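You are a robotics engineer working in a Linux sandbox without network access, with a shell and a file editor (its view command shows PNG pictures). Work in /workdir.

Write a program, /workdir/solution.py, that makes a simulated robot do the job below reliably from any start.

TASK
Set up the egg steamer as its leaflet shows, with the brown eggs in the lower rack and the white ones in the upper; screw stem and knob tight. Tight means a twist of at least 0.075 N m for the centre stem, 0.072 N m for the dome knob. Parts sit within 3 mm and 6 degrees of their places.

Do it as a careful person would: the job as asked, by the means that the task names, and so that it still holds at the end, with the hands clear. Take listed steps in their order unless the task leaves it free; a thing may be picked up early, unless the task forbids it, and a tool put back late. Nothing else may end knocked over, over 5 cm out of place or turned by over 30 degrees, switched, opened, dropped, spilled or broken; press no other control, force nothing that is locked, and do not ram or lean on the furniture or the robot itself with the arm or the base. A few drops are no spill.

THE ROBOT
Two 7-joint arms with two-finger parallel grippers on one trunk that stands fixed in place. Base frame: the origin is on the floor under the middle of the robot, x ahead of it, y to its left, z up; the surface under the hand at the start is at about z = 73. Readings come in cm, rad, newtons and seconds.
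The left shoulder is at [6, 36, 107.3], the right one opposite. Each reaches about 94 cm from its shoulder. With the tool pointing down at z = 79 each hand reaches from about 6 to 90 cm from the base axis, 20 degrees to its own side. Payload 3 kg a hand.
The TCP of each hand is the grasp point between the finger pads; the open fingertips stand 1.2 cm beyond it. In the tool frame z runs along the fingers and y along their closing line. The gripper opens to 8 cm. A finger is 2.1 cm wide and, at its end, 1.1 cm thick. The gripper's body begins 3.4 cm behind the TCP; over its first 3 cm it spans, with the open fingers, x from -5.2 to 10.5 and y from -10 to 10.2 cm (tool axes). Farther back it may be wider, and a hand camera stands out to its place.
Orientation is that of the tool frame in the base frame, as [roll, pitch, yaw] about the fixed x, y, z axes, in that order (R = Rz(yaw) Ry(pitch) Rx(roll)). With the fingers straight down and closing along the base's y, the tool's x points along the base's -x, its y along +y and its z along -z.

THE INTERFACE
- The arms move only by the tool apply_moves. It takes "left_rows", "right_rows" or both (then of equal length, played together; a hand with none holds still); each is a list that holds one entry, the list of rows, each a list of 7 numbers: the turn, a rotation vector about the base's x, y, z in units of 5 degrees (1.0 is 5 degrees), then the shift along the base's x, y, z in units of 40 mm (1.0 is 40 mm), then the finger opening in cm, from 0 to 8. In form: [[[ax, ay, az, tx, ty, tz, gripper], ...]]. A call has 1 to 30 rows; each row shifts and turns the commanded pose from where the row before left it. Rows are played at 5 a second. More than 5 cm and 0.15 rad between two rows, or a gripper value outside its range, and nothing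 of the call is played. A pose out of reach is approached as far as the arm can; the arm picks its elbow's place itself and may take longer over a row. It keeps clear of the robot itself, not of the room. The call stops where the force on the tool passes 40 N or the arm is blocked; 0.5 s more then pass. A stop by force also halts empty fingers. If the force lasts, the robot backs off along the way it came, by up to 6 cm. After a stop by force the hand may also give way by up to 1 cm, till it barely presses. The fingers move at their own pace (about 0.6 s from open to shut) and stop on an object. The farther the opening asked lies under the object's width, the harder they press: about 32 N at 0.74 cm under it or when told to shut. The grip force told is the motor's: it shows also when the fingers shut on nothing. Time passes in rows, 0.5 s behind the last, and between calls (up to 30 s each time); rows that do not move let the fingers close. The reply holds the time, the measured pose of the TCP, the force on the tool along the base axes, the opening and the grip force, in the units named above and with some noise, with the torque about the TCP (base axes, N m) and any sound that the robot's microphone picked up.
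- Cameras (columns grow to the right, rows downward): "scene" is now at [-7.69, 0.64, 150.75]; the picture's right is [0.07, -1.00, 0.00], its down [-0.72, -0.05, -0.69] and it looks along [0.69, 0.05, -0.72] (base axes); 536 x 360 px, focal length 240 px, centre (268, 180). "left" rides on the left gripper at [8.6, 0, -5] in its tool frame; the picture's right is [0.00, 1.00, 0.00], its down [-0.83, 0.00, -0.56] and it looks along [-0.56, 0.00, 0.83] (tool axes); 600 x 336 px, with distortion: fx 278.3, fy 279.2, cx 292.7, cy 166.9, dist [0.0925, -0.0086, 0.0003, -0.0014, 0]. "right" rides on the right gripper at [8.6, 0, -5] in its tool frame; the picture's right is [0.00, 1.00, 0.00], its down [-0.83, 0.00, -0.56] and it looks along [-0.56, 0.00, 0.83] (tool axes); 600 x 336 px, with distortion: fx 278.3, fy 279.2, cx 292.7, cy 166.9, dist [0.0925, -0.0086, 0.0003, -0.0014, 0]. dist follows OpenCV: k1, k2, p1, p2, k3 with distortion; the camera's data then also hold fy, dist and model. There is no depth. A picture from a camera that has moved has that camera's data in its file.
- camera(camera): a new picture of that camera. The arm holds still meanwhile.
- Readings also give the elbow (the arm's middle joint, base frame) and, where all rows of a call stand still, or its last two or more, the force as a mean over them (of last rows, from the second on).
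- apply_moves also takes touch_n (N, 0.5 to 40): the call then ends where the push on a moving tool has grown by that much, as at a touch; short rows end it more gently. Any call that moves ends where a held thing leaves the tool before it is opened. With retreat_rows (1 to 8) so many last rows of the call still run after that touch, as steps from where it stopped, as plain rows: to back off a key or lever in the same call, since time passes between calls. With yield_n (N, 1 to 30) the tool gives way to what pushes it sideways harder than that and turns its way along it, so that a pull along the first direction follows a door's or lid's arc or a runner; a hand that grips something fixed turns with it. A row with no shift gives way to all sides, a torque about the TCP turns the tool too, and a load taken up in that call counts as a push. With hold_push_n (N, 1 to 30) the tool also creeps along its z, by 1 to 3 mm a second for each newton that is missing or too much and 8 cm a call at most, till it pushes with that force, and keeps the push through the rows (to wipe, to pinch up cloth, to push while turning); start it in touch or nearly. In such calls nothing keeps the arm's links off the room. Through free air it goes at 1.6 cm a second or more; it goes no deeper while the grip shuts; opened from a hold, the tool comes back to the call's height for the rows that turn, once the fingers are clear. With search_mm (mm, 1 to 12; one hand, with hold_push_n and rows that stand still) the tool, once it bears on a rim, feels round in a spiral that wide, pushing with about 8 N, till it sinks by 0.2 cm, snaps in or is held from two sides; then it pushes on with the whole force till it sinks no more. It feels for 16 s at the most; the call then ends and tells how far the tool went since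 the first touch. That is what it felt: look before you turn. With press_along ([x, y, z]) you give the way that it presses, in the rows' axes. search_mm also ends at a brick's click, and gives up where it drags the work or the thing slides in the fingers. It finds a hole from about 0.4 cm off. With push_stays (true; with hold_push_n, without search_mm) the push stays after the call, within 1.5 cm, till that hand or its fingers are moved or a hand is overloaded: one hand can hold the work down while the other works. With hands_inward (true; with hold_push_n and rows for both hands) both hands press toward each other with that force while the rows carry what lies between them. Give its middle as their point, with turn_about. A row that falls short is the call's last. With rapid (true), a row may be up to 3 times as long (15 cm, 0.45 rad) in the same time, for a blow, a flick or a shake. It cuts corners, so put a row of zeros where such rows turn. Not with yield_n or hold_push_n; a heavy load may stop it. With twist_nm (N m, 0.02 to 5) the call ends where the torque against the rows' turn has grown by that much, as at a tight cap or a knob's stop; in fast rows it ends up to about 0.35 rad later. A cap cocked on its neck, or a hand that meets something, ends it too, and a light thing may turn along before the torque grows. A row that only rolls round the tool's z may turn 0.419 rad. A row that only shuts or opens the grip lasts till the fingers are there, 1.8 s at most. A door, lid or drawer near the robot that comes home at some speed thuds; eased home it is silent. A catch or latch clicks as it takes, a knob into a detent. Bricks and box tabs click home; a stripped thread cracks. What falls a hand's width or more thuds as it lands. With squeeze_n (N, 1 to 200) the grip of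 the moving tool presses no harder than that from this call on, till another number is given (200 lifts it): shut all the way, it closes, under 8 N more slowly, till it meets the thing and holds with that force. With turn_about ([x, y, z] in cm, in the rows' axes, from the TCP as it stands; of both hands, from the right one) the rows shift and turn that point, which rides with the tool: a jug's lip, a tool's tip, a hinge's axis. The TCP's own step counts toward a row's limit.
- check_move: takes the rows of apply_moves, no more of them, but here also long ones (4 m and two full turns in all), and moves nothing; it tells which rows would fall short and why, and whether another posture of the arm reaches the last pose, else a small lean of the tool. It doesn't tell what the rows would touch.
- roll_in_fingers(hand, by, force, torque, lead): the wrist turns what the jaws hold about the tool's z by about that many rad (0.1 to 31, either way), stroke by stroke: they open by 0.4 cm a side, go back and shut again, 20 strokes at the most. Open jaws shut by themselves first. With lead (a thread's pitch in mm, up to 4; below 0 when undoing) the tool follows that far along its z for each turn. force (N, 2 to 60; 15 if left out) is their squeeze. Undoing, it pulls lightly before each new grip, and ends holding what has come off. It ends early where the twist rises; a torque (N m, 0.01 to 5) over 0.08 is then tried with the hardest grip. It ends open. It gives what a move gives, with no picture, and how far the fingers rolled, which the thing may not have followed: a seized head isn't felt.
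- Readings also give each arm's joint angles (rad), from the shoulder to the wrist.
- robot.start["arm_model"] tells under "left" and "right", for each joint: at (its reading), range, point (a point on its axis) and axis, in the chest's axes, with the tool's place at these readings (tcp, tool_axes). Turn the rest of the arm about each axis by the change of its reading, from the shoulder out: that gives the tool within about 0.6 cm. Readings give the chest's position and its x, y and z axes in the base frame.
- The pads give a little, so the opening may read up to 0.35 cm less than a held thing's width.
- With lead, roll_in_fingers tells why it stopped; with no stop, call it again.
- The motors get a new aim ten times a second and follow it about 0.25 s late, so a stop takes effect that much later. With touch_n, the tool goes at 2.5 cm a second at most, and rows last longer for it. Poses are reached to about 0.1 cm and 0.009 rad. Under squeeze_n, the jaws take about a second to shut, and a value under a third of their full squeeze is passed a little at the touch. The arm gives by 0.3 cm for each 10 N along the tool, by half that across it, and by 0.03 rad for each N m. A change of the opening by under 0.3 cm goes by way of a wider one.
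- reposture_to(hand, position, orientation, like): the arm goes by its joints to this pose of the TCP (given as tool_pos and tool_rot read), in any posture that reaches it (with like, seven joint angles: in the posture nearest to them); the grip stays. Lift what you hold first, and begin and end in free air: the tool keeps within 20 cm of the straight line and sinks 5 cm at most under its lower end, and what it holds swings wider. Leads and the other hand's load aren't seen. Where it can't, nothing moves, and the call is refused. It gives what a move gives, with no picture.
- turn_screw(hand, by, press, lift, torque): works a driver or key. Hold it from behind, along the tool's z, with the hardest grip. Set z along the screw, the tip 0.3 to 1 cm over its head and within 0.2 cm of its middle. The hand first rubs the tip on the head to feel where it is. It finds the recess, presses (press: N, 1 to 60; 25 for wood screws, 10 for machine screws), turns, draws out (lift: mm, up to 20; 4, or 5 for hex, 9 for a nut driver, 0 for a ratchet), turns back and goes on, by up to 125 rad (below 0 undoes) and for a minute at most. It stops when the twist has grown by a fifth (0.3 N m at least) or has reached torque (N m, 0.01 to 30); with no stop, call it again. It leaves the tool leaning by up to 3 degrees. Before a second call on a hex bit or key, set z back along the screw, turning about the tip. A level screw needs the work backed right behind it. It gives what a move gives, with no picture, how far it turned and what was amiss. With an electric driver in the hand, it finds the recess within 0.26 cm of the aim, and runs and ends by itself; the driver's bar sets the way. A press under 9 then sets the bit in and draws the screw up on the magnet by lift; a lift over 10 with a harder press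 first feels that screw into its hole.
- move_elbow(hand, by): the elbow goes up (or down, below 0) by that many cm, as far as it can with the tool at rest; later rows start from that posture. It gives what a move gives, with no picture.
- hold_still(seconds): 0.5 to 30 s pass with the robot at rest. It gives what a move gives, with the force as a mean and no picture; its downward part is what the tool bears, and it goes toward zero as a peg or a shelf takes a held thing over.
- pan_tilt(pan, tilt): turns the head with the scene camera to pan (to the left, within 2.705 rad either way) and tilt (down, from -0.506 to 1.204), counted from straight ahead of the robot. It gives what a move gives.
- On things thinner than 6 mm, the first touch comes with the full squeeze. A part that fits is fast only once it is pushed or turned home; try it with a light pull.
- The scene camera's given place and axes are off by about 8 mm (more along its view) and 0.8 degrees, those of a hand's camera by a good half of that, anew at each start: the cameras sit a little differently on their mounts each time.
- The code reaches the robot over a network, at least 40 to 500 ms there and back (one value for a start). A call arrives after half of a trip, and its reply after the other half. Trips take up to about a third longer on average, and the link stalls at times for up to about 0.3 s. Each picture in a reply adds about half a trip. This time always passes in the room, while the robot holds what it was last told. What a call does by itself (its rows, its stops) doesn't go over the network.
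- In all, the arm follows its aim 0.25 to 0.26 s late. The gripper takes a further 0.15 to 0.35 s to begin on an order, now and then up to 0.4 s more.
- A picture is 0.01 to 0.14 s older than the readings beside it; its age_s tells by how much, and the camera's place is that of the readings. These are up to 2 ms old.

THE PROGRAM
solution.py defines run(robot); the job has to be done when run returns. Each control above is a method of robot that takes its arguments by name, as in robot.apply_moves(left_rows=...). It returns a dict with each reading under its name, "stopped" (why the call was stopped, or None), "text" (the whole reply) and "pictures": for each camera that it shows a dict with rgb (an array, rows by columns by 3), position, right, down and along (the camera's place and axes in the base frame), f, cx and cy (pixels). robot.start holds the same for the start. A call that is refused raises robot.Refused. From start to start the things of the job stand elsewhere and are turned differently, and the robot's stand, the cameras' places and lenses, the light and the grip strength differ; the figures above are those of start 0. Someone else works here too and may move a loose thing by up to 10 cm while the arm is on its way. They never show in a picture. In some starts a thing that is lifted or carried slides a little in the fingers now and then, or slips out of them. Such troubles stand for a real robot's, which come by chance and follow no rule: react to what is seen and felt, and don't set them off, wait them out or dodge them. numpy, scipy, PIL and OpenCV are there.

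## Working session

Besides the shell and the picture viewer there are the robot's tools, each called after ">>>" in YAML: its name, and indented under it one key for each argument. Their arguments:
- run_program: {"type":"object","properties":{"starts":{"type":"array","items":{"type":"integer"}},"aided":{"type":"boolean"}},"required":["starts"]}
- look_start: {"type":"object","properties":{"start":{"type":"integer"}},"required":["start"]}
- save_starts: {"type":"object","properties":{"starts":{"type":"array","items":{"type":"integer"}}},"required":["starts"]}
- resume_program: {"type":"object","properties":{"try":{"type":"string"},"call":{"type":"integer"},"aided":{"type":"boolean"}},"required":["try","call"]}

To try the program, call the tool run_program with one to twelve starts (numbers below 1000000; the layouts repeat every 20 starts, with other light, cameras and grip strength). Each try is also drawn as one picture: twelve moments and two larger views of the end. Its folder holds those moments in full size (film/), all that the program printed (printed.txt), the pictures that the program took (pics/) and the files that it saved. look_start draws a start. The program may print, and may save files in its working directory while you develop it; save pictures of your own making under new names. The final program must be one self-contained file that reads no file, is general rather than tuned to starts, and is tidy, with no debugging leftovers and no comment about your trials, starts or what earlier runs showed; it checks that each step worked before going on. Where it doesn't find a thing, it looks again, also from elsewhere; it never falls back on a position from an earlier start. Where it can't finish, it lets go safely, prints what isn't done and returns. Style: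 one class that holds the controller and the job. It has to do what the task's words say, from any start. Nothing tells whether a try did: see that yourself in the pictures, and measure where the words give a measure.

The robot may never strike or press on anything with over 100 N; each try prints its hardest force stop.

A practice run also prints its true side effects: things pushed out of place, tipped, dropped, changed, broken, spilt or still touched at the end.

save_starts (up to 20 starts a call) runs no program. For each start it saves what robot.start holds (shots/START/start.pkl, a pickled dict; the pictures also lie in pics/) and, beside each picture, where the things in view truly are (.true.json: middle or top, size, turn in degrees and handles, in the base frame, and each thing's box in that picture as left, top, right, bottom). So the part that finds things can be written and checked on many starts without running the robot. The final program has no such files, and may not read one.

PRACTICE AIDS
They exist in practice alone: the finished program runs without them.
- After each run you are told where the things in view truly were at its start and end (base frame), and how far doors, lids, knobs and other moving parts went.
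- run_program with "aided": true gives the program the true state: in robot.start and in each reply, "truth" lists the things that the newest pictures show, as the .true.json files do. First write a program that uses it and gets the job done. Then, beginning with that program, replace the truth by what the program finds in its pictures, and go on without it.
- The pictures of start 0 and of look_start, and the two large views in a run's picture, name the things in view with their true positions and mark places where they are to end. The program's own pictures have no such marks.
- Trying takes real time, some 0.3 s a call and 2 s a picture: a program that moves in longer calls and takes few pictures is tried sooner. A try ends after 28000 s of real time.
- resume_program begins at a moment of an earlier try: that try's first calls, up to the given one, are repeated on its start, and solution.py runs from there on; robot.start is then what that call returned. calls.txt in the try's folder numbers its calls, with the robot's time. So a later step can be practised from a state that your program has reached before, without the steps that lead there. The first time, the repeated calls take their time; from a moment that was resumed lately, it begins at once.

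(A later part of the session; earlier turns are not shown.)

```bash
        spread = spread * np.tile([1, 1, 1] + [np.radians(1)] * 3, len(spread) // 6)""",
"""        likely = np.concatenate([likely for _, likely in groups] + [[0.5] * 3 + [0.6] * 3] * len(cameras))
        likely = likely * np.tile([1, 1, 1] + [np.radians(1)] * 3, len(likely) // 6)""")
sub('b_vision.py',"len(spread)","len(likely)",0)
sub('b_vision.py',"np.maximum(spread, 1e-5)","np.maximum(likely, 1e-4)")
sub('b_vision.py',"""                        if part.kind in ('cup', 'holder'):
                            continue
""","")
sub('b_vision.py',"""                self.mounts[camera] = mount.copy()
""","""                self.mounts[camera] = mount.copy()
        return [sum(part.share * part.sighted for part in parts) / max(sum(part.sighted for part in parts), 1)
                for parts, _ in groups]
""")
between('b_vision.py',"    def search(self","        xs, ys, match = self.match_map",'''    def search(self, views, kind, known, count, centre, half, height, least=0.25):
        """The best matches for an upright part that stands clear of the known ones, best first."""
        radius = STOCK[kind][1]
''')
sub('b_vision.py',"np.add(WORK_CENTRE, (0, 20","np.add(WORK_AREA[0], (0, 20")
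sub('b_vision.py',"centre, (21, 32), least=0.42)","centre, (21, 32), self.floor, least=0.42)")
between('b_vision.py',"    def identify(self","    def read_base_yaw",'''    def identify(self, views, kind, count, centre, half, height):
        """Up to count parts of a kind, chosen among the best matches by how well their outlines fit."""
        found = self.search(views[::2] if len(views) > 4 else views, kind, self.parts, count + 3, centre, half, height)
        for part in found:
            self.fit(views, [([part], spread(part, 0.4, 0.1))], self.parts, reaches=(4, 2.5, 2))
        found = [part for part in found if part.share > 0.55 and part.sighted > 20]
        return sorted(found, key=lambda part: -part.share - part.match)[:count]

''')
# motion
sub('c_motion.py',"""            if self.grip and self.width(self.grip.hand) < self.grip.width - 0.4:
                raise RuntimeError(f'the {self.grip.part.kind} has left the fingers')
""","""            if self.grip and (self.width(self.grip.hand) < self.grip.width - 0.5 or 'left the tool' in reply['text']):
                kind, self.grip = self.grip.part.kind, None
                raise RuntimeError(f'the {kind} has left the fingers')
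""")
sub('c_motion.py',"def trim(self, hand, pose, tolerance=0.06):","def trim(self, hand, pose, tolerance=0.1):")
sub('c_motion.py',"< tolerance + 0.04:","< tolerance:")
between('c_motion.py',"    def look_at(self",None,'''    def look_at(self, hand, target, distance, yaw, lean):
        """A view of target, from farther off where the hand would come too near a part."""
        points, self.openings[hand] = self.obstacles(), 8.0
        poses = [self.viewpoint(hand, target, distance + farther, yaw, lean) for farther in range(0, 20, 2)]
        self.travel(hand, next((pose for pose in poses if self.clearance(pose, 8, points) > 2), poses[-1]), still=2)
        return self.look(hand)

    def look_round(self, hand, foot):
        """Views from three sides of what stands at foot."""
        self.park(OTHER[hand])
        return [self.look_at(hand, foot + 2 * UP, 26, yaw * SIDE[hand], 5) for yaw in (-75, -10, 50)]
''')
sub('c_motion.py',"    # ------------------------------------------------------------------ moving","\n    # ------------------------------------------------------------------ moving")
E
python - <<'E'
import re
s=open('/workdir/dev/tail_dev.py').read()
a=s.index("    def note("); b=s.index("    def mark(")
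s=s[:a]+'''    def note(self,tag,a,b):
        h=self.grip.hand if self.grip else self.lasthand if hasattr(self,'lasthand') else 'left'; self.lasthand=h
        head=f"[{self.ncall} v{self.n} t{self.readings['clock']:.0f}] {tag}"
        def st(p): return 'tilt %.1f yaw %.0f sh %.2f/%d'%(tilt_of(p.rot),yaw_of(p.rot),p.share,p.sighted)
        if tag=='there': print(head,b.kind,'d',r2(b.pos-a.pos),st(b),self.true(a))
        elif tag=='load': print(head,b[0].kind,'d',r2(b[0].pos-a.pos),st(b[0]),self.true(b[0]),'| base',r2(self.base.pos),'%.2f'%b[1][1])
        elif tag in('inspect','found'): print(head,b.kind,b.placed,r2(a),st(b),self.true(b),'| base',r2(self.base.pos),self.true(self.base))
        elif tag=='setback': self.mark('setback%d'%self.ncall)
        else:
            R=self.readings
            print(head,None if a is None else r2(a,3),b,'h %.2f'%self.load_height() if self.grip else '','p',R[h+'_tool_pos'],'yaw %.0f'%yaw_of(self.pose(h)[1]),'F',R[h+'_force'],'Mz',R[h+'_moment'][2],'w',R[h+'_width'],R[h+'_finger_force'])
'''+s[b:]
open('/workdir/dev/tail_dev.py','w').write(s)
E
cat > dev/f1.py <<'E'
NAMES='survey stem orient rack1 brown riser rack2 white dome knob'.split()
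def go(j,upto=99):
    for k,(name,step) in enumerate(j.steps()):
        if k<getattr(j,'next',0) or k>upto: continue
        if not j.attempt(name,step):
            print('GAVE UP',name); break
        j.next=k+1; j.mark(NAMES[k])
    j.wind_up(); print('END',getattr(j,'next',0))
def run(robot):
    go(begin(robot))
E
dev/mk.sh dev/f1.py; python -m pyflakes solution.py 2>/dev/null | head; cat dev/t5.py
```

```text
1432 solution.py
from off import *
sel=eval(sys.argv[1])
for s in map(int,sys.argv[2:]):
    j=job(); V=views_of(j,f'019_start{s}'); T=truth_parts(sum([v.data['truth'] for v in V],[]))
    def err(p):
        q=min((q for q in T if q.kind==p.kind),key=lambda q:np.linalg.norm(q.pos-p.pos)); return p.pos-q.pos
    W={h:[[v for v in V if v.camera==h][i] for i in sel] for h in SIDE}
    t=time.time(); M=[]
    for h in SIDE:
        m=j.calibrate(W[h]); M+=m
        print(s,h,j.mounts[h],[(p.kind,err(p).round(2).tolist(),round(float(p.share),2)) for p in m],'%.1fs'%(time.time()-t))
    j.floor=np.median([p.pos[2] for p in M])
    P=[]
    for p in sorted(M,key=lambda p:-p.sighted*p.share):
        if all(np.linalg.norm(p.pos-q.pos)>5 for q in P): P.append(p)
    S=[W[h][i] for h in SIDE for i in(0,2,-1)]
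    for k in('dome','brown','white','stem','knob'):
        f=j.search(S,k,P,STOCK[k][0]+1,least=.1); print('  ',k,[(round(float(p.match),2),round(float(np.linalg.norm(err(p))),1)) for p in f],'%.1fs'%(time.time()-t)); P+=f[:STOCK[k][0]]
    O=[new_part('cup',p.pos-.4*UP) for p in P if p.kind in EGG_TONES]+[new_part('holder',p.pos-.3*UP) for p in P if p.kind=='stem']
    j.fit(W['left']+W['right'],[([p],(.3,.3,.1,.01,.01,3*(p.kind=='rack'))) for p in P],O,reaches=(3,2),calibrate=True)
    print('   final %.1fs'%(time.time()-t),j.mounts['left'],j.mounts['right'])
    print('  ',[(p.kind[:2],err(p).round(2).tolist(),round(float(p.share),2)) for p in P])
```

```bash
cd /workdir && ls src dev && wc -l src/* && cat src/a_head.py
```

```text
dev:
c2.py
cal0.pkl
calib_sift.py
e1.py
e10.py
e11.py
e12.py
e13.py
e2.py
e3.py
e30.py
e4.py
e40.py
e41.py
e42.py
e5.py
e6.py
e7.py
e8.py
e9.py
ed.py
f1.py
f2.py
geo.py
layouts.py
lib.py
m0.pkl
mk.sh
mont.py
off.py
prof.py
s1.py
scenes0.png
scenes1.png
t1.py
t10.py
t2.py
t3.py
t4.py
t5.py
t6.py
t7.py
t8.py
t9.py
tail_dev.py
v.png
v2.png
v3.png

src:
a_head.py
b_vision.py
c_motion.py
d_job.py
z_run.py
  315 src/a_head.py
  305 src/b_vision.py
  140 src/c_motion.py
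  615 src/d_job.py
    4 src/z_run.py
 1379 total
"""Assemble the egg steamer: stem, rack, brown eggs, riser, rack, white eggs, dome, knob.

Every part is described by a few solids of revolution. The same solids serve to find and
measure the parts in pictures (by their outlines) and to keep the hands clear of them.
Lengths are in cm, angles in degrees unless a name or a comment says otherwise.
"""
from functools import lru_cache
from types import SimpleNamespace as Record

import cv2
import numpy as np
from scipy.spatial.transform import Rotation

# An outline is an edge in one of these tones, with the part on the stronger side.
YELLOW, BROWN, LIGHT, DARK, WHITE, ANY = range(6)
REVERSED = np.array([0, 0.4, 0, 0, 0.3, 1])  # how much an edge of the opposite sense counts

TABLE_HEIGHT = 73.0
WORK_AREA = (64.0, 0.0), (25.0, 54.0)  # middle and half size of the part of the table that the hands can work on
EGG_RADIUS, EGG_HALF, EGG_TAPER = 2.1, 2.8, 0.085
NEST_RADIUS = 4.28
NESTS = [NEST_RADIUS * np.array([x, y]) / np.sqrt(2) for x, y in ((1, 1), (1, -1), (-1, 1), (-1, -1))]

# Tubes of each part above its foot: inner and outer radius, bottom, top, tone (None: no outline), centre.
TUBES = {
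    'base': [(0, 7.5, 0.3, 3.6, None), (6.15, 7.5, 3.6, 4.95, None), (7.25, 7.6, 5.0, 5.65, ANY),
             (0, 1.0, 3.6, 4.55, ANY), (0, 0.3, 4.55, 5.6, None)],
    'stem': [(0, 0.67, 0, 13.25, ANY), (0, 0.27, 13.25, 16.05, ANY)],
    'holder': [(0.8, 3.2, 0, 2.8, None)],
    'rack': [(6.17, 6.58, 0.16, 0.42, YELLOW), (0.7, 2.07, 0.2, 0.42, YELLOW), (0.7, 1.19, 0.25, 6.36, YELLOW)]
            + [(1.66, 2.25, 0.14, 0.42, YELLOW, nest) for nest in NESTS],
    'cup': [(1.7, 2.35, 0, 1.8, None)],
    'riser': [(7.25, 7.47, 6.1, 7.1, YELLOW)],
    'dome': [(0.35, 1.37, 7.1, 8.33, YELLOW)],
    'knob': [(0, 1.56, 0.05, 1.72, DARK)],
}
# Clear walls: in the way of the hands, but not of the view.
GLASS = {'riser': [(6.85, 7.15, 0, 6.5)], 'dome': [(0, 7.15, 0, 6.0), (0, 5.8, 6.0, 7.1)]}
# Circles drawn on a face: radius, height, the face's normal and the way to the weaker side (both r, z), tone.
LINES = {
    'base': [(7.5, 1.05, (1, 0), (0, -1), YELLOW), (7.5, 1.5, (1, 0), (0, 1), YELLOW),
             (5.6, 3.6, (0, 1), (1, 0), ANY), (6.17, 4.98, (0, 1), (-1, 0), LIGHT),
             (7.15, 5.0, (0, 1), (1, 0), LIGHT)],
    'rack': [(0.7, 6.36, (0, 1), (-1, 0), YELLOW)],
    'dome': [(0.35, 8.3, (0, 1), (-1, 0), YELLOW)],
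}
EGG_TONES = {'brown': BROWN, 'white': WHITE}
# Colour in the middle of a part: height, then least and most yellowness, redness and lightness.
COLOURS = {'brown': (3.0, (-0.05, 0.27, 0.15), (0.35, 0.8, 1.3)),
           'white': (3.0, (-0.12, -0.17, 0.42), (0.15, 0.22, 1.5)),
           'knob': (0.8, (-0.3, -0.35, 0.0), (0.15, 0.2, 0.45))}
# What belongs to the steamer: how many, footprint radius, height of the foot over the board where it waits.
STOCK = {'base': (1, 7.6, 0.0), 'riser': (1, 7.4, 0.0), 'rack': (2, 6.6, 0.0), 'dome': (1, 7.1, 0.0),
         'brown': (4, 2.1, 0.4), 'white': (4, 2.1, 0.4), 'stem': (1, 2.5, 0.3), 'knob': (1, 1.6, 0.0)}
STANDS = {'brown': 'cup', 'white': 'cup', 'stem': 'holder'}

# How each part is held: height of the grip over its foot, the tool's lean, how far the fingers stay back,
# their opening, the part's width, the squeeze (N) and how far it is first lifted.
GRIPS = {kind: Record(**dict(zip(('height', 'lean', 'back', 'opening', 'width', 'squeeze', 'lift'), values)))
         for kind, values in {'stem': (13.1, 0, 0.0, 3.5, 1.28, 25, 3.5),
                              'rack': (5.65, 54, 0.6, 4.5, 2.28, 25, 1.5),
                              'brown': (2.95, 20, 0.6, 5.0, 4.2, 10, 2.5),
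                              'white': (2.95, 20, 0.6, 5.0, 4.2, 10, 2.5),
                              'riser': (5.6, 27, 0.0, 2.6, 0.6, 200, 3.0),
                              'dome': (8.35, 0, 0.0, 4.6, 2.75, 25, 1.5),
                              'knob': (1.55, 0, 0.0, 5.0, 3.1, 20, 1.5)}.items()}
RISER_RADIUS = 7.15

# Heights of the parts' feet over the base's foot in the finished steamer.
STEM_SEAT, LEDGE, UPPER_SEAT, KNOB_SEAT = 4.6, 5.0, 11.4, 19.7
STUD_TOP, STEM_SHOULDER, STEM_TOP = 5.6, 18.1, 20.7
DOME_ROOF = 7.1  # over the dome's foot
EGG_SINK = 1.1  # how far an egg's tip hangs under its rack
# For a part at its seat: how far it might lean, and how far it may.
TILTS = {'stem': (1, 3), 'rack': (2, 3), 'brown': (8, 4.5), 'white': (8, 4.5), 'riser': (3, 2), 'dome': (0.5, 3),
         'knob': (0.5, 3)}
STEADY = (0.2, 0.2, 0.01, 0.01, 0.01, 0.01)  # how far the steamer may creep between two looks

# The threads: their length, the squeezes (N) for running down and for tightening, the twist (N m) to stop at.
THREADS = {'stem': Record(length=0.5, light=12, firm=30, twist=0.2),
           'knob': Record(length=1.0, light=6, firm=18, twist=0.15)}
PITCH = 0.1
TESTED_TWIST = 0.095  # N m; 0.075 is asked of the stem and 0.072 of the knob
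MOST_TRIES = 8  # at one step

# The hand without its fingers, as boxes in the tool frame: lowest and highest corner.
HAND_BOXES = np.array([
    [[-3.1, -10.3, -10.0], [3.1, 10.3, -3.4]],
    [[-5.2, -2.0, -9.5], [-3.1, 2.0, -4.5]],
    [[-3.5, -10.3, -10.0], [3.5, 10.3, -4.4]],
    [[-4.8, -4.8, -26.0], [4.8, 4.8, -10.0]],
    [[3.1, -1.2, -10.5], [8.0, 1.2, -7.2]],
    [[7.6, -1.7, -8.0], [10.6, 1.7, -5.0]]])
# Slices of a finger: from z, to z, thickness.
FINGER = ((0.2, 1.2, 1.6), (-0.8, 0.2, 2.0), (-1.8, -0.8, 2.45), (-3.5, -1.8, 2.9))
FINGER_HALF_WIDTH = 1.05

UP = np.array([0.0, 0.0, 1.0])
SIDE = {'left': 1, 'right': -1}
OTHER = {'left': 'right', 'right': 'left'}


def unit(v):
    return v / np.maximum(np.linalg.norm(v, axis=-1, keepdims=True), 1e-9)


def turn(vector):
    """Rotation matrix of a rotation vector (rad)."""
    return Rotation.from_rotvec(vector).as_matrix()


def turn_of(matrix):
    """Rotation vector (rad) of a rotation matrix."""
    return Rotation.from_matrix(matrix).as_rotvec()


def about_z(degrees):
    return turn(np.radians(degrees) * UP)


def heading(degrees):
    return about_z(degrees)[:, 0]


def tool_axes(yaw, lean=0.0):
    """Fingers down, then swung forward by lean toward the heading yaw; the camera trails low."""
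    return about_z(yaw) @ turn([0, -np.radians(lean), 0]) @ np.diag([-1.0, 1.0, -1.0])


def yaw_of(rot):
    """Heading of a tool or a part, within the span that a wrist can turn through."""
    return (np.degrees(np.arctan2(-rot[0, 1], rot[1, 1])) + 235) % 360 - 235


def tilt_of(rot):
    return np.degrees(np.arccos(np.clip(rot[2, 2], -1, 1)))


def wrap(degrees, period=360):
    return (degrees + period / 2) % period - period / 2


def righting(axis):
    """The least rotation that makes an axis point up."""
    return turn(unit(np.cross(axis, UP)) * np.arccos(np.clip(axis[2], -1, 1)))


def backed_off(pose, distance):
    return pose[0] - distance * pose[1][:, 2], pose[1]


def level_distance(one, other):
    return np.hypot(*(one - other)[:2])


def apart_from(parts, *these):
    return [part for part in parts if not any(part is this for this in these)]


def poses_between(start, end, step, swing):
    """Poses (place, axes) up to end, at most step cm and swing rad apart."""
    slew = wrap(yaw_of(end[1]) - yaw_of(start[1]))
    if abs(slew) > 45:
        slew = yaw_of(end[1]) - yaw_of(start[1])
    tip = turn_of(about_z(-slew) @ end[1] @ start[1].T)
    angle = np.linalg.norm(tip + np.radians(slew) * UP)
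    count = int(np.ceil(max(np.linalg.norm(end[0] - start[0]) / step, angle / swing, 1)))
    return [(start[0] + t * (end[0] - start[0]), about_z(t * slew) @ turn(t * tip) @ start[1])
            for t in np.arange(1, count + 1) / count]


def new_part(kind, pos, yaw=0.0):
    return Record(kind=kind, pos=np.array(pos, float), rot=about_z(yaw), seat=None, placed=False, tries=0)


def seat_of(part):
    support, offset = part.seat
    return support.pos + support.rot @ offset


def spread(part, shift, sink, sway=0.0):
    """How far a part may be off along x, y and z and turned about them; only a rack shows its heading."""
    return shift, shift, sink, sway, sway, 3.0 * (part.kind == 'rack')


def outline(part, eye, focal):
    """Points of a part's outline as seen from eye: places, tangents, outward directions and tones."""
    eye = (eye - part.pos) @ part.rot
    spacing = max(4.0 * np.linalg.norm(eye - 3 * UP) / focal, 0.1)
    pieces = []

    def add(points, tangents, outward, tone):
        pieces.append((points, np.broadcast_to(tangents, points.shape), np.broadcast_to(outward, points.shape),
                       np.full(len(points), tone)))

    def spokes(radius):
        angles = np.linspace(0, 2 * np.pi, int(np.clip(2 * np.pi * radius / spacing, 14, 140)), endpoint=False)
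        return np.stack([np.cos(angles), np.sin(angles), 0 * angles], axis=1)

    if part.kind in EGG_TONES:
        radii = np.array([EGG_RADIUS, EGG_RADIUS, EGG_HALF])
        seen_from = (eye - EGG_HALF * UP) / radii
        far = seen_from @ seen_from
        first = unit(np.cross(seen_from, [0.01, 0.02, 1.0]))
        plane = np.array([first, unit(np.cross(seen_from, first)), unit(seen_from)])
        ring = spokes(1.5 * EGG_HALF) @ plane
        sphere = seen_from / far + np.sqrt(max(1 - 1 / far, 0)) * ring
        shell = sphere * radii * (1 + EGG_TAPER * sphere[:, 2:] * [1, 1, 0])
        add(shell + EGG_HALF * UP, np.roll(shell, 1, axis=0) - np.roll(shell, -1, axis=0), sphere / radii,
            EGG_TONES[part.kind])
    for inner, outer, bottom, top, tone, *at in TUBES.get(part.kind, []):
        if tone is None:
            continue
        centre = np.append(at[0] if at else (0.0, 0.0), 0.0)
        rel = eye - centre
        for radius, side in ((outer, 1), (inner, -1))[:2 if inner > 1 else 1]:
            out = spokes(radius)
            wall_seen = side * (out @ rel - radius) > 0
            for z, face in ((top, 1), (bottom, -1)):
                edge = out[wall_seen != (face * (rel[2] - z) > 0)]
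                add(centre + radius * edge + z * UP, np.cross(UP, edge), side * edge + face * UP, tone)
        distance = np.hypot(*rel[:2])
        heights = np.arange(bottom + spacing / 2, top - spacing / 4, spacing)
        if distance > outer and len(heights):
            for way in (1, -1):
                out = heading(np.degrees(np.arctan2(rel[1], rel[0]) + way * np.arccos(outer / distance)))
                add(centre + outer * out + heights[:, None] * UP, UP, out, tone)
    for radius, z, normal, weaker, tone in LINES.get(part.kind, []):
        out = spokes(radius)
        points = radius * out + z * UP
        facing = np.sum(unit(eye - points) * (normal[0] * out + normal[1] * UP), axis=1) > 0.15
        out = out[facing]
        add(points[facing], np.cross(UP, out), weaker[0] * out + weaker[1] * UP, tone)
    points, tangents, outward, tones = (np.concatenate(column) for column in zip(*pieces))
    return points @ part.rot.T + part.pos, unit(tangents) @ part.rot.T, unit(outward) @ part.rot.T, tones


@lru_cache(None)
def tube_table(kind):
    """Inner and outer radius, bottom, top, x and y of a part's tubes."""
    return np.array([[*tube[:4], *(tube[5] if len(tube) > 5 else (0, 0))] for tube in TUBES[kind]]).T


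@lru_cache(None)
def bounding_ball(kind):
    """Height of the middle and radius of a ball round a part."""
    middle = surface(kind)[:, 2].max() / 2
    return middle, np.linalg.norm(surface(kind) - middle * UP, axis=1).max() + 0.1


def hidden_by_parts(points, eye, parts):
    """Which points have one of the parts between them and eye."""
    hidden = np.zeros(len(points), bool)
    for part in parts:
        middle, radius = bounding_ball(part.kind)
        to_middle = part.pos + middle * part.rot[:, 2] - eye
        ends = points - eye
        t = np.clip(ends @ to_middle / np.sum(ends ** 2, axis=1), 0, 1)
        near = np.flatnonzero(~hidden & (np.sum((t[:, None] * ends - to_middle) ** 2, axis=1) < radius ** 2))
        if not len(near):
            continue
        start, way = (points[near] - part.pos) @ part.rot, -ends[near] @ part.rot
        if part.kind in EGG_TONES:
            radii = np.array([EGG_RADIUS, EGG_RADIUS, EGG_HALF])
            start, way = (start - EGG_HALF * UP) / radii, way / radii
            closest = start + np.clip(-np.sum(start * way, axis=1) / np.sum(way ** 2, axis=1), 0, 1)[:, None] * way
            closest[:, :2] /= 1 + EGG_TAPER * closest[:, 2:].clip(-1, 1)
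            hidden[near] = np.sum(closest ** 2, axis=1) < 1
            continue
        inner, outer, bottom, top, x, y = tube_table(part.kind)
        x, y = start[:, :1] - x, start[:, 1:2] - y
        square, cross = np.sum(way[:, :2] ** 2, axis=1, keepdims=True) + 1e-9, x * way[:, :1] + y * way[:, 1:2]
        low, high = (((z - start[:, 2:]) / (way[:, 2:] + 1e-9)).clip(0, 1) for z in (bottom, top))
        nearest = np.clip(-cross / square, np.minimum(low, high), np.maximum(low, high))
        first, last, least = (x * x + y * y + t * (2 * cross + t * square) for t in (low, high, nearest))
        hidden[near] = np.any((low != high) & (least < outer ** 2) & (np.maximum(first, last) > inner ** 2), axis=1)
    return hidden


def hidden_by_boxes(points, eye, boxes):
    """Which points have one of the boxes between them and eye (all in one frame)."""
    enter, leave = 0.0, 1.0
    for k in range(3):
        low, high = ((side[:, k] - eye[k]) / (points[:, k:k + 1] - eye[k] + 1e-9) for side in boxes.transpose(1, 0, 2))
        enter, leave = np.maximum(enter, np.minimum(low, high)), np.minimum(leave, np.maximum(low, high))
    return (leave > enter).any(axis=1)


def finger_boxes(opening):
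    boxes = [[[-FINGER_HALF_WIDTH, opening / 2, low], [FINGER_HALF_WIDTH, opening / 2 + thick, high]]
             for low, high, thick in FINGER]
    return np.concatenate([boxes, np.sort(np.multiply(boxes, [1, -1, 1]), axis=1)])


@lru_cache(None)
def surface(kind):
    """Points all over a part, in its own frame."""
    if kind in EGG_TONES:
        circles = [(EGG_RADIUS * np.sin(a) * (1 + EGG_TAPER * np.cos(a)), EGG_HALF * (1 + np.cos(a)), 0, 0)
                   for a in np.linspace(0, np.pi, 13)]
    else:
        circles = [(outer, z, *(rest[1] if len(rest) > 1 else (0, 0)))
                   for _, outer, bottom, top, *rest in TUBES[kind] + GLASS.get(kind, [])
                   for z in np.linspace(bottom, top, 2 + int((top - bottom) / min(outer, 0.9)))]
    return np.array([[x + radius * np.cos(a), y + radius * np.sin(a), z] for radius, z, x, y in circles
                     for a in np.linspace(0, 2 * np.pi, 8 + int(8 * radius), endpoint=False)])


def gap_to_boxes(points, pose, boxes):
    """Least distance from points to boxes that are given in the frame of pose; below 0 inside."""
    local = ((points - pose[0]) @ pose[1])[:, None]
    beyond = np.maximum(boxes[:, 0] - local, local - boxes[:, 1])
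    return np.min(np.linalg.norm(beyond.clip(0), axis=-1) + beyond.max(axis=-1).clip(None, 0), initial=99.0)
```

```bash
cd /workdir && cat src/b_vision.py src/c_motion.py
```

```text
class SteamerJob:
    """The controller and the job."""

    def __init__(self, robot):
        self.robot = robot
        self.readings = dict(robot.start)
        self.openings = {hand: float(np.clip(robot.start[f'{hand}_width'], 0, 8)) for hand in SIDE}
        self.postures = {hand: list(robot.start[f'{hand}_joint angles']) for hand in SIDE}
        self.wrist_ranges = {hand: robot.start['arm_model'][hand]['range'][6] for hand in SIDE}
        self.sights = {hand: np.array([picture['position'] - self.pose(hand)[0], picture['along']]) @ self.pose(hand)[1]
                       for hand, picture in robot.start['pictures'].items() if hand in SIDE}
        self.mounts = {hand: np.zeros(6) for hand in SIDE}
        self.parts = []
        self.base = None
        self.grip = None
        self.doubted = None  # the part in work, which may be anywhere if something goes wrong
        self.spot = None  # where the work is going on
        self.floor = TABLE_HEIGHT + 1.0

    # ------------------------------------------------------------------ pictures

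    def make_view(self, camera, picture, hands):
        """A picture with its tones and its camera; hands lists each hand's place, axes and opening."""
        rgb = picture['rgb'].astype(np.float32)
        pixels = rgb[::4, ::4].reshape(-1, 3)
        pixels = pixels[(pixels.min(axis=1) > 20) & (pixels.max(axis=1) < 245)]
        grey = np.median(pixels / pixels.mean(axis=1, keepdims=True), axis=0)
        red, green, blue = cv2.split(cv2.GaussianBlur(rgb / (255 * grey).astype(np.float32), (0, 0), 0.6))
        light = (red + green + blue) / 3
        axes = np.array([picture['right'], picture['down'], picture['along']], float).T
        return Record(camera=camera, hands=hands, maps={}, place=np.array(picture['position'], float),
                      axes=Rotation.from_matrix(axes).as_matrix(), size=np.array(light.shape[::-1]),
                      focal=np.array([picture['f'], picture.get('fy', picture['f'])], float),
                      centre=np.array([picture['cx'], picture['cy']], float),
                      lens=np.array(picture.get('dist', np.zeros(5)), float),
                      tones=[1.5 * green - blue - 0.5 * red, 1.5 * (red - 1.5 * green + 0.5 * blue), light, -light, light,
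                             light], redness=red - 0.5 * (green + blue))

    def eye(self, view):
        """Place and axes of a view's camera, with the error of its mount taken out."""
        mount = self.mounts[view.camera]
        return view.place + view.axes @ mount[:3], view.axes @ turn(mount[3:])

    def project(self, view, points):
        """Pixels of points; those outside the lens's field land far off the picture."""
        place, axes = self.eye(view)
        x, y, depth = axes.T @ np.reshape(points - place, (-1, 3)).T
        x, y = (np.clip(side / np.maximum(depth, 1e-3), -2, 2) for side in (x, y))
        k1, k2, p1, p2, k3 = view.lens
        square = x * x + y * y
        gain = 1 + square * (k1 + square * (k2 + square * k3))
        gain += 2 * (p1 * y + p2 * x)
        bent = np.array([x * gain + p2 * square, y * gain + p1 * square])
        return np.reshape(bent.T * view.focal + view.centre, (*np.shape(points)[:-1], 2))

    def in_picture(self, view, pixels, margin=3):
        column, row = pixels[..., 0], pixels[..., 1]
        return (column > margin) & (row > margin) & (column < view.size[0] - 1 - margin) \
            & (row < view.size[1] - 1 - margin)

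    def hidden_by_hands(self, view, points):
        eye = self.eye(view)[0]
        hidden = np.zeros(len(points), bool)
        for hand, (place, axes, opening) in view.hands.items():
            boxes = np.concatenate([finger_boxes(opening), HAND_BOXES[:2 if hand == view.camera else None]])
            hidden |= hidden_by_boxes((points - place) @ axes, (eye - place) @ axes, boxes)
        return hidden

    def visible_outline(self, view, part, others):
        """The outline points that a view can see: places, pixels, outward normals in the picture, tones."""
        eye = self.eye(view)[0]
        points, tangents, outward, tones = outline(part, eye, view.focal[0])
        normals = unit(np.cross(tangents, eye - points))
        normals *= np.sign(np.sum(normals * outward, axis=1, keepdims=True))
        pixels = self.project(view, points)
        seen = self.in_picture(view, pixels)
        beside = (points + 0.07 * normals + 0.2 * unit(eye - points))[seen]
        seen[seen] = ~(hidden_by_parts(beside, eye, others) | self.hidden_by_hands(view, beside))
        points, pixels = points[seen], pixels[seen]
        along = unit(self.project(view, points + 0.01 * tangents[seen]) - pixels)
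        across = along[:, ::-1] * [1, -1]
        away = self.project(view, points + 0.01 * normals[seen]) - pixels
        return points, pixels, across * np.sign(np.sum(across * away, axis=1, keepdims=True)), tones[seen]

    def find_edges(self, view, pixels, normals, tones, reach):
        """For each outline point the offset (px) of the best edge along its normal, and its strength."""
        steps = np.arange(-reach - 1, reach + 1.01, 0.5)
        profiles = np.zeros((len(pixels), len(steps)), np.float32)
        for tone in np.unique(tones):
            rows = tones == tone
            for slide in (-1.2, 0, 1.2):
                spots = (pixels[rows] + slide * normals[rows, ::-1] * [1, -1])[:, None] \
                    + steps[:, None] * normals[rows, None]
                profiles[rows] += cv2.remap(view.tones[tone], spots.astype(np.float32), None, cv2.INTER_CUBIC,
                                            borderMode=cv2.BORDER_REPLICATE) / 3
        fall = profiles[:, :-2] - profiles[:, 2:]
        fall = np.maximum(fall, -fall * REVERSED[tones, None])
        before, middle, after = fall[:, :-2], fall[:, 1:-1], fall[:, 2:]
        offsets = steps[2:-2]
        merit = np.sqrt(np.clip(middle, 0, 0.15)) * np.exp(-(offsets / reach) ** 2) \
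            * ((middle >= before) & (middle > after) & (middle > 0.01))
        at = np.arange(len(pixels)), merit.argmax(axis=1)
        nudge = 0.25 * (before[at] - after[at]) / np.minimum(before[at] - 2 * middle[at] + after[at], -1e-6)
        return offsets[at[1]] + nudge.clip(-0.5, 0.5), middle[at] * (merit[at] > 0)

    def fit(self, views, groups, others=(), reaches=(5, 3.5, 2.5, 2, 2), calibrate=False):
        """Move groups of parts till their outlines lie on the edges in the views.

        Each group is a list of parts that move as one, with the spread (three shifts in cm, three turns
        in degrees, base axes) that is likely for it. With calibrate the cameras' mounts are fitted too.
        Each part is left with how many of its outline points were in sight and what share met an edge;
        that share is returned for each group.
        """
        everything = [part for parts, _ in groups for part in parts]
        everything += apart_from(others, *everything)
        cameras = sorted({view.camera for view in views}) if calibrate else []
        likely = np.concatenate([likely for _, likely in groups] + [[0.5] * 3 + [0.6] * 3] * len(cameras))
        likely = likely * np.tile([1, 1, 1] + [np.radians(1)] * 3, len(likely) // 6)
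        moved = np.concatenate([np.zeros(6 * len(groups))] + [self.mounts[camera] for camera in cameras])
        for reach in reaches:
            rows, gaps, weights, slacks, owners = [np.zeros((0, len(likely)))], [[]], [[]], [[]], []
            pivots = [parts[0].pos + 3 * parts[0].rot[:, 2] for parts, _ in groups]
            for view in views:
                place, axes = self.eye(view)
                for index, (parts, _) in enumerate(groups):
                    for part in parts:
                        points, pixels, normals, tones = self.visible_outline(view, part, everything)
                        if not len(points):
                            continue
                        gap, strength = self.find_edges(view, pixels, normals, tones, reach)
                        pull = np.stack([np.sum((self.project(view, points + 0.01 * axis) - pixels) * normals, axis=1)
                                         for axis in np.eye(3)], axis=1) / 0.01
                        row = np.zeros((len(points), len(likely)))
                        row[:, 6 * index:6 * index + 6] = np.hstack([pull, np.cross(points - pivots[index], pull)])
                        if calibrate:
                            at = 6 * (len(groups) + cameras.index(view.camera))
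                            row[:, at:at + 6] = -np.hstack([pull @ axes, np.cross(points - place, pull) @ axes])
                        rows.append(row)
                        gaps.append(gap)
                        weights.append(np.minimum(strength / 0.05, 1))
                        slacks.append(np.maximum(0.07 * np.linalg.norm(pull, axis=1), 0.9))
                        owners += [id(part)] * len(points)
            rows, gaps, weights, slacks = map(np.concatenate, (rows, gaps, weights, slacks))
            step, stiffness = np.zeros(len(likely)), 1 / np.maximum(likely, 1e-4) ** 2
            for width in np.geomspace(reach, max(0.2 * reach, 0.45), 6):
                weighted = rows.T * (weights / (1 + ((gaps - rows @ step) / width) ** 2) ** 2)
                step = np.linalg.solve(weighted @ rows + np.diag(stiffness), weighted @ gaps - stiffness * moved)
            moved += step
            met = (weights > 0) & (np.abs(gaps - rows @ step) < slacks)
            for (parts, _), pivot, change in zip(groups, pivots, step.reshape(-1, 6)):
                for part in parts:
                    part.pos = pivot + change[:3] + turn(change[3:]) @ (part.pos - pivot)
                    part.rot = turn(change[3:]) @ part.rot
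                    mine = np.array(owners) == id(part)
                    part.sighted, part.share = int(np.sum(mine)), np.sum(met & mine) / max(np.sum(mine), 1)
            for camera, mount in zip(cameras, moved[6 * len(groups):].reshape(-1, 6)):
                self.mounts[camera] = mount.copy()
        return [sum(part.share * part.sighted for part in parts) / max(sum(part.sighted for part in parts), 1)
                for parts, _ in groups]

    def edge_maps(self, view, tone):
        """For each of 16 directions, how well an edge of that tone falls off toward it near each pixel."""
        cache = view.maps
        if tone not in cache:
            slope_x, slope_y = (-cv2.Sobel(view.tones[tone], cv2.CV_32F, *order, scale=1 / 8)
                                for order in ((1, 0), (0, 1)))
            size = np.hypot(slope_x, slope_y) + 1e-6
            strength = np.clip((size - 0.006) / (0.015 if tone >= LIGHT else 0.025), 0, 1)
            maps = []
            for angle in np.arange(16) * np.pi / 8:
                agree = (slope_x * float(np.cos(angle)) + slope_y * float(np.sin(angle))) / size
                agree = np.clip(((np.abs(agree) if tone == ANY else agree) - 0.8) / 0.16, 0, 1)
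                maps.append(cv2.GaussianBlur(strength * agree, (0, 0), 0.8))
            cache[tone] = (255 * np.array(maps)).astype(np.uint8)
        return cache[tone]

    def match_map(self, views, sample, centre, half, step):
        """How well a part like sample matches the views at each spot of a grid round centre."""
        tile = 24
        counts = [int(np.ceil(2 * side / step / tile)) for side in half]
        xs, ys = (middle + step * (np.arange(count * tile) - count * tile / 2) for middle, count in zip(centre, counts))
        total, sighted = np.zeros((2, len(xs), len(ys)))
        for view, i, j in ((v, i, j) for v in views for i in range(counts[0]) for j in range(counts[1])):
            cell = np.s_[i * tile:(i + 1) * tile, j * tile:(j + 1) * tile]
            spots = np.stack(np.meshgrid(xs[cell[0]], ys[cell[1]], sample.pos[2], indexing='ij'), axis=-1)
            spots = spots.reshape(-1, 1, 3)
            shown = self.in_picture(view, self.project(view, spots[:, 0] + 2 * UP), -20)
            if not shown.any():
                continue
            part = Record(kind=sample.kind, rot=sample.rot, pos=spots[shown, 0].mean(axis=0))
            wide = Record(**{**vars(view), 'hands': {}, 'size': view.size + 600, 'centre': view.centre + 300})
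            points, _, normals, tones = self.visible_outline(wide, part, [part])
            if len(points) < 8:
                continue
            chosen = np.linspace(0, len(points) - 1, min(len(points), 90)).astype(int)
            points, normals, tones = points[chosen], normals[chosen], tones[chosen]
            pixels = self.project(view, points - part.pos + spots)
            inside = self.in_picture(view, pixels, 1)
            column, row = np.moveaxis(np.rint(pixels).astype(int) * inside[..., None], -1, 0)
            way = np.rint(np.arctan2(normals[:, 1], normals[:, 0]) * 8 / np.pi).astype(int) % 16
            match = np.zeros(inside.shape)
            for tone in np.unique(tones):
                mine = tones == tone
                match[:, mine] = self.edge_maps(view, tone)[way[mine], row[:, mine], column[:, mine]] / 255
            inside &= ~self.hand_mask(view)[row, column]
            total[cell] += (match * inside).mean(axis=1).reshape(tile, tile)
            sighted[cell] += inside.mean(axis=1).reshape(tile, tile)
        return xs, ys, total / (np.maximum(sighted, 0.6) + 0.1)

    def hand_mask(self, view):
        """The pixels that a hand's own fingers cover."""
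        if not hasattr(view, 'mask'):
            mask = np.zeros(view.size[::-1], np.uint8)
            if view.camera in view.hands:
                place, axes, opening = view.hands[view.camera]
                for box in finger_boxes(opening):
                    corners = np.stack(np.meshgrid(*box.T), axis=-1).reshape(-1, 3)
                    pixels = self.project(view, place + corners @ axes.T)
                    cv2.fillConvexPoly(mask, cv2.convexHull(pixels.astype(np.int32)), 1)
            view.mask = mask > 0
        return view.mask

    def colour_fits(self, views, part):
        if part.kind not in COLOURS:
            return True
        height, least, most = COLOURS[part.kind]
        middle, samples = part.pos + height * part.rot[:, 2], []
        for view in views:
            pixel = self.project(view, middle)
            if self.in_picture(view, pixel, 5) and not self.hidden_by_hands(view, middle[None])[0]:
                column, row = np.rint(pixel).astype(int)
                yellow, red, light = (np.percentile(tone[row - 4:row + 5, column - 4:column + 5], 35)
                                      for tone in (view.tones[YELLOW], view.redness, view.tones[LIGHT]))
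                samples.append([yellow / (light + 0.02), red / (light + 0.02), light])
        return np.sum(np.all((np.reshape(samples, (-1, 3)) > least) & (np.reshape(samples, (-1, 3)) < most), axis=1)) \
            > 0.45 * len(samples)

    def search(self, views, kind, known, count, centre, half, height, least=0.25):
        """The best matches for an upright part that stands clear of the known ones, best first."""
        radius = STOCK[kind][1]
        xs, ys, match = self.match_map(views, new_part(kind, [0, 0, height]), centre, half, 0.3)

        def rule_out(place, distance):
            match[np.hypot(xs[:, None] - place[0], ys - place[1]) < distance] = 0

        for other in known:
            if other.kind in STOCK:
                rule_out(other.pos, STOCK[other.kind][1] + radius - 1.5)
        found = []
        while len(found) < count and match.max() > least:
            i, j = np.unravel_index(match.argmax(), match.shape)
            part = new_part(kind, [xs[i], ys[j], height])
            part.match = match[i, j]
            rule_out(part.pos, 1.5)
            if self.colour_fits(views, part):
                found.append(part)
                rule_out(part.pos, 2 * radius - 1.0)
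                if kind == 'rack':
                    self.find_rack_yaw(views, part)
        return found

    def find_rack_yaw(self, views, rack):
        trials = [new_part('rack', rack.pos, yaw) for yaw in range(-45, 45, 15)]
        for trial in trials:
            self.fit(views[:2], [([trial], (0.3, 0.3, 0.3, 0.1, 0.1, 8))], reaches=(3, 2))
        best = max(trials, key=lambda trial: trial.share * trial.sighted)
        rack.rot = about_z(yaw_of(best.rot))

    def calibrate(self, views):
        """Find the error of one camera's mount from the large parts that it sees, and return those."""
        marks, centre = [], np.add(WORK_AREA[0], (0, 20 * SIDE[views[0].camera]))
        for kind in ('base', 'riser', 'rack'):
            marks += self.search(views[:1], kind, marks, STOCK[kind][0], centre, (21, 32), self.floor, least=0.42)
        groups = [([mark], (1, 1, 1, 0.01, 0.01, 5 * (mark.kind == 'rack'))) for mark in marks]
        for count in range(1, len(views) + 1 if marks else 0):
            self.fit(views[:count], groups, reaches=(6, 4, 2.5), calibrate=True)
        return [mark for mark in marks if mark.share > 0.55]

    def identify(self, views, kind, count, centre, half, height):
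        """Up to count parts of a kind, chosen among the best matches by how well their outlines fit."""
        found = self.search(views[::2] if len(views) > 4 else views, kind, self.parts, count + 3, centre, half, height)
        for part in found:
            self.fit(views, [([part], spread(part, 0.4, 0.1))], self.parts, reaches=(4, 2.5, 2))
        found = [part for part in found if part.share > 0.55 and part.sighted > 20]
        return sorted(found, key=lambda part: -part.share - part.match)[:count]

    def read_base_yaw(self, views):
        """The base's heading from the lettering on its wall, which marks its front; None if it isn't seen."""
        out = np.array([heading(angle) for angle in range(360)])
        ink, weight = np.zeros((2, 360))
        for view in views:
            eye = self.eye(view)[0]
            wall = self.base.pos + 7.5 * out[:, None] + np.multiply.outer([2.2, 2.5, 3.1, 3.35, 3.6, 4.2, 4.4], UP)
            pixels = self.project(view, wall)
            light = cv2.remap(view.tones[LIGHT], pixels.astype(np.float32), None, cv2.INTER_LINEAR)
            lifted = wall[:, 0] + 0.3 * out
            seen = self.in_picture(view, pixels).all(axis=1) & ~hidden_by_parts(lifted, eye, self.parts) \
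                & ~self.hidden_by_hands(view, lifted)
            facing = seen * np.clip(np.sum(unit(eye - lifted) * out, axis=1) - 0.3, 0, None)
            ink += facing * (1 - light[:, 2:5].mean(axis=1) / (light[:, [0, 1, 5, 6]].mean(axis=1) + 0.01))
            weight += facing
        ink = (weight > 0.1) * (np.clip(ink / (weight + 1e-6), 0, 0.14) - 0.06)
        lettered = sum(np.roll(ink, shift) for shift in range(-29, 31))
        return wrap(lettered.argmax() - 181.0) if lettered.max() > 1.5 else None


    # ------------------------------------------------------------------ moving

    def call(self, control, **arguments):
        """Use a control of the robot and keep its readings; a held part goes with the hand."""
        reply = getattr(self.robot, control)(**arguments)
        self.readings.update(reply)
        if self.grip:
            place, axes = self.pose(self.grip.hand)
            self.grip.part.pos, self.grip.part.rot = place + axes @ self.grip.pos, axes @ self.grip.rot
        return reply

    def pose(self, hand):
        return (np.array(self.readings[f'{hand}_tool_pos'], float),
                Rotation.from_euler('xyz', self.readings[f'{hand}_tool_rot']).as_matrix())

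    def width(self, hand):
        return self.readings[f'{hand}_width']

    def rows_along(self, hand, poses, step, swing):
        rows, last = [], self.pose(hand)
        for pose in poses:
            for place, axes in poses_between(last, pose, step, swing):
                rows.append([*(np.degrees(turn_of(axes @ last[1].T)) / 5), *((place - last[0]) / 4)])
                last = place, axes
        return rows

    def play(self, rows, still=0, **guards):
        """Play the rows of one hand or both. True if a guard ended them; any other stop is a setback."""
        count = max(map(len, rows.values())) + still
        padded = {hand: [[*map(float, row), self.openings[hand]] for row in own + [[0] * 6] * (count - len(own))]
                  for hand, own in rows.items()}
        for first in range(0, count, 30):
            reply = self.call('apply_moves', **guards,
                              **{f'{hand}_rows': [own[first:first + 30]] for hand, own in padded.items()})
            if self.grip and (self.width(self.grip.hand) < self.grip.width - 0.5 or 'left the tool' in reply['text']):
                kind, self.grip = self.grip.part.kind, None
                raise RuntimeError(f'the {kind} has left the fingers')
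            if 'out of reach' in reply['text']:
                raise RuntimeError('a pose is out of reach')
            if reply['stopped'] and 'touch_n' not in guards and 'twist_nm' not in guards:
                raise RuntimeError(reply['stopped'])
            if reply['stopped']:
                return True
        return False

    def move(self, hand, *poses, step=4.0, swing=0.13, still=0, **guards):
        """Go through the poses. True if a guard ended the move before the last one."""
        stopped = self.play({hand: self.rows_along(hand, poses, step, swing)}, still, **guards)
        if not stopped and np.linalg.norm(self.pose(hand)[0] - poses[-1][0]) > 1.0:
            raise RuntimeError(f'the {hand} hand does not reach {np.round(poses[-1][0])}')
        return stopped

    def shift(self, hand, vector, **options):
        place, axes = self.pose(hand)
        return self.move(hand, (place + vector, axes), **options)

    def trim(self, hand, pose, tolerance=0.1):
        """Take out what a move has left of its error."""
        for _ in range(3):
            place, axes = self.pose(hand)
            if np.linalg.norm(pose[0] - place) + 10 * np.linalg.norm(turn_of(pose[1] @ axes.T)) < tolerance:
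                return
            self.move(hand, pose, step=0.5, swing=0.03, still=1)

    def set_fingers(self, hand, opening, **guards):
        self.openings[hand] = float(opening)
        self.play({hand: []}, still=1, **guards)

    def look(self, hand):
        picture = self.call('camera', camera=hand)['pictures'][hand]
        return self.make_view(hand, picture, {each: (*self.pose(each), self.width(each)) for each in SIDE})

    def viewpoint(self, hand, target, distance, yaw, lean):
        """The tool pose from which the hand's camera looks at target."""
        (mount, along), axes = self.sights[hand], tool_axes(yaw, lean)
        return target - axes @ (mount + distance * along), axes

    def obstacles(self, *without):
        return np.concatenate([np.zeros((0, 3))] + [surface(part.kind) @ part.rot.T + part.pos
                                                    for part in apart_from(self.parts, *without)])

    def clearance(self, pose, opening, points, grip=None):
        """Least distance from the points to a hand at that pose, and to what it grips."""
        points = points[(level_distance(points.T, pose[0][:, None]) < 22) & (points[:, 2] > pose[0][2] - 17)]
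        gap = gap_to_boxes(points[points[:, 2] > pose[0][2] - 9], pose,
                           np.concatenate([HAND_BOXES, finger_boxes(opening)]))
        if grip:
            shape = surface(grip.part.kind)
            gap = min(gap, gap_to_boxes(points, (pose[0] + pose[1] @ grip.pos, pose[1] @ grip.rot),
                                        np.array([[shape.min(axis=0), shape.max(axis=0)]])))
        return gap

    def travel(self, hand, goal, still=1):
        """Go to a pose by the lowest way that keeps the hand and its load clear of the parts."""
        start = self.pose(hand)
        grip = self.grip if self.grip and self.grip.hand == hand else None
        points = self.obstacles(grip and grip.part)
        opening = self.width(hand) if grip else max(self.width(hand), self.openings[hand])
        ends = [(pose[0], self.clearance(pose, opening, points, grip) - 0.3) for pose in (start, goal)]

        def is_free(route):
            return all(self.clearance(pose, opening, points, grip)
                       > min(2.0, *(gap + 0.15 * np.linalg.norm(pose[0] - end) for end, gap in ends))
                       for leg in zip([start] + route, route) for pose in poses_between(*leg, 2.5, 0.2))

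        lowest = min(start[0][2], goal[0][2])
        if level_distance(start[0], goal[0]) > 8:
            lowest = max(lowest, self.floor + 9.5 + (start[0][2] - grip.part.pos[2] if grip else 2))
        for height in np.arange(lowest, max(lowest + 1, self.floor + 44), 3.0):
            route = [(np.append(place[:2], max(place[2], height)), axes) for place, axes in (start, goal)] + [goal]
            route = [pose for before, pose in zip([start] + route, route)
                     if np.linalg.norm(pose[0] - before[0]) + np.linalg.norm(pose[1] - before[1]) > 1e-3] or [goal]
            if is_free(route):
                break
        self.move(hand, *route, step=3.0 if grip else 4.5, swing=0.11 if grip else 0.14, still=still)

    def park(self, hand):
        """Take an empty hand out of the way, and bring its arm back to the posture of the start."""
        pose = np.array([56.0, 46.0 * SIDE[hand], self.floor + 27]), tool_axes(0)
        if np.linalg.norm(self.pose(hand)[0] - pose[0]) > 2:
            self.travel(hand, pose, still=0)
        if self.is_twisted(hand):
            self.call('reposture_to', hand=hand, position=self.readings[f'{hand}_tool_pos'],
                      orientation=self.readings[f'{hand}_tool_rot'], like=self.postures[hand])

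    def is_twisted(self, hand):
        return np.abs(np.subtract(self.readings[f'{hand}_joint angles'], self.postures[hand])[[0, 2]]).min() > 0.8

    def look_at(self, hand, target, distance, yaw, lean):
        """A view of target, from farther off where the hand would come too near a part."""
        points, self.openings[hand] = self.obstacles(), 8.0
        poses = [self.viewpoint(hand, target, distance + farther, yaw, lean) for farther in range(0, 20, 2)]
        self.travel(hand, next((pose for pose in poses if self.clearance(pose, 8, points) > 2), poses[-1]), still=2)
        return self.look(hand)

    def look_round(self, hand, foot):
        """Views from three sides of what stands at foot."""
        self.park(OTHER[hand])
        return [self.look_at(hand, foot + 2 * UP, 26, yaw * SIDE[hand], 5) for yaw in (-75, -10, 50)]
```

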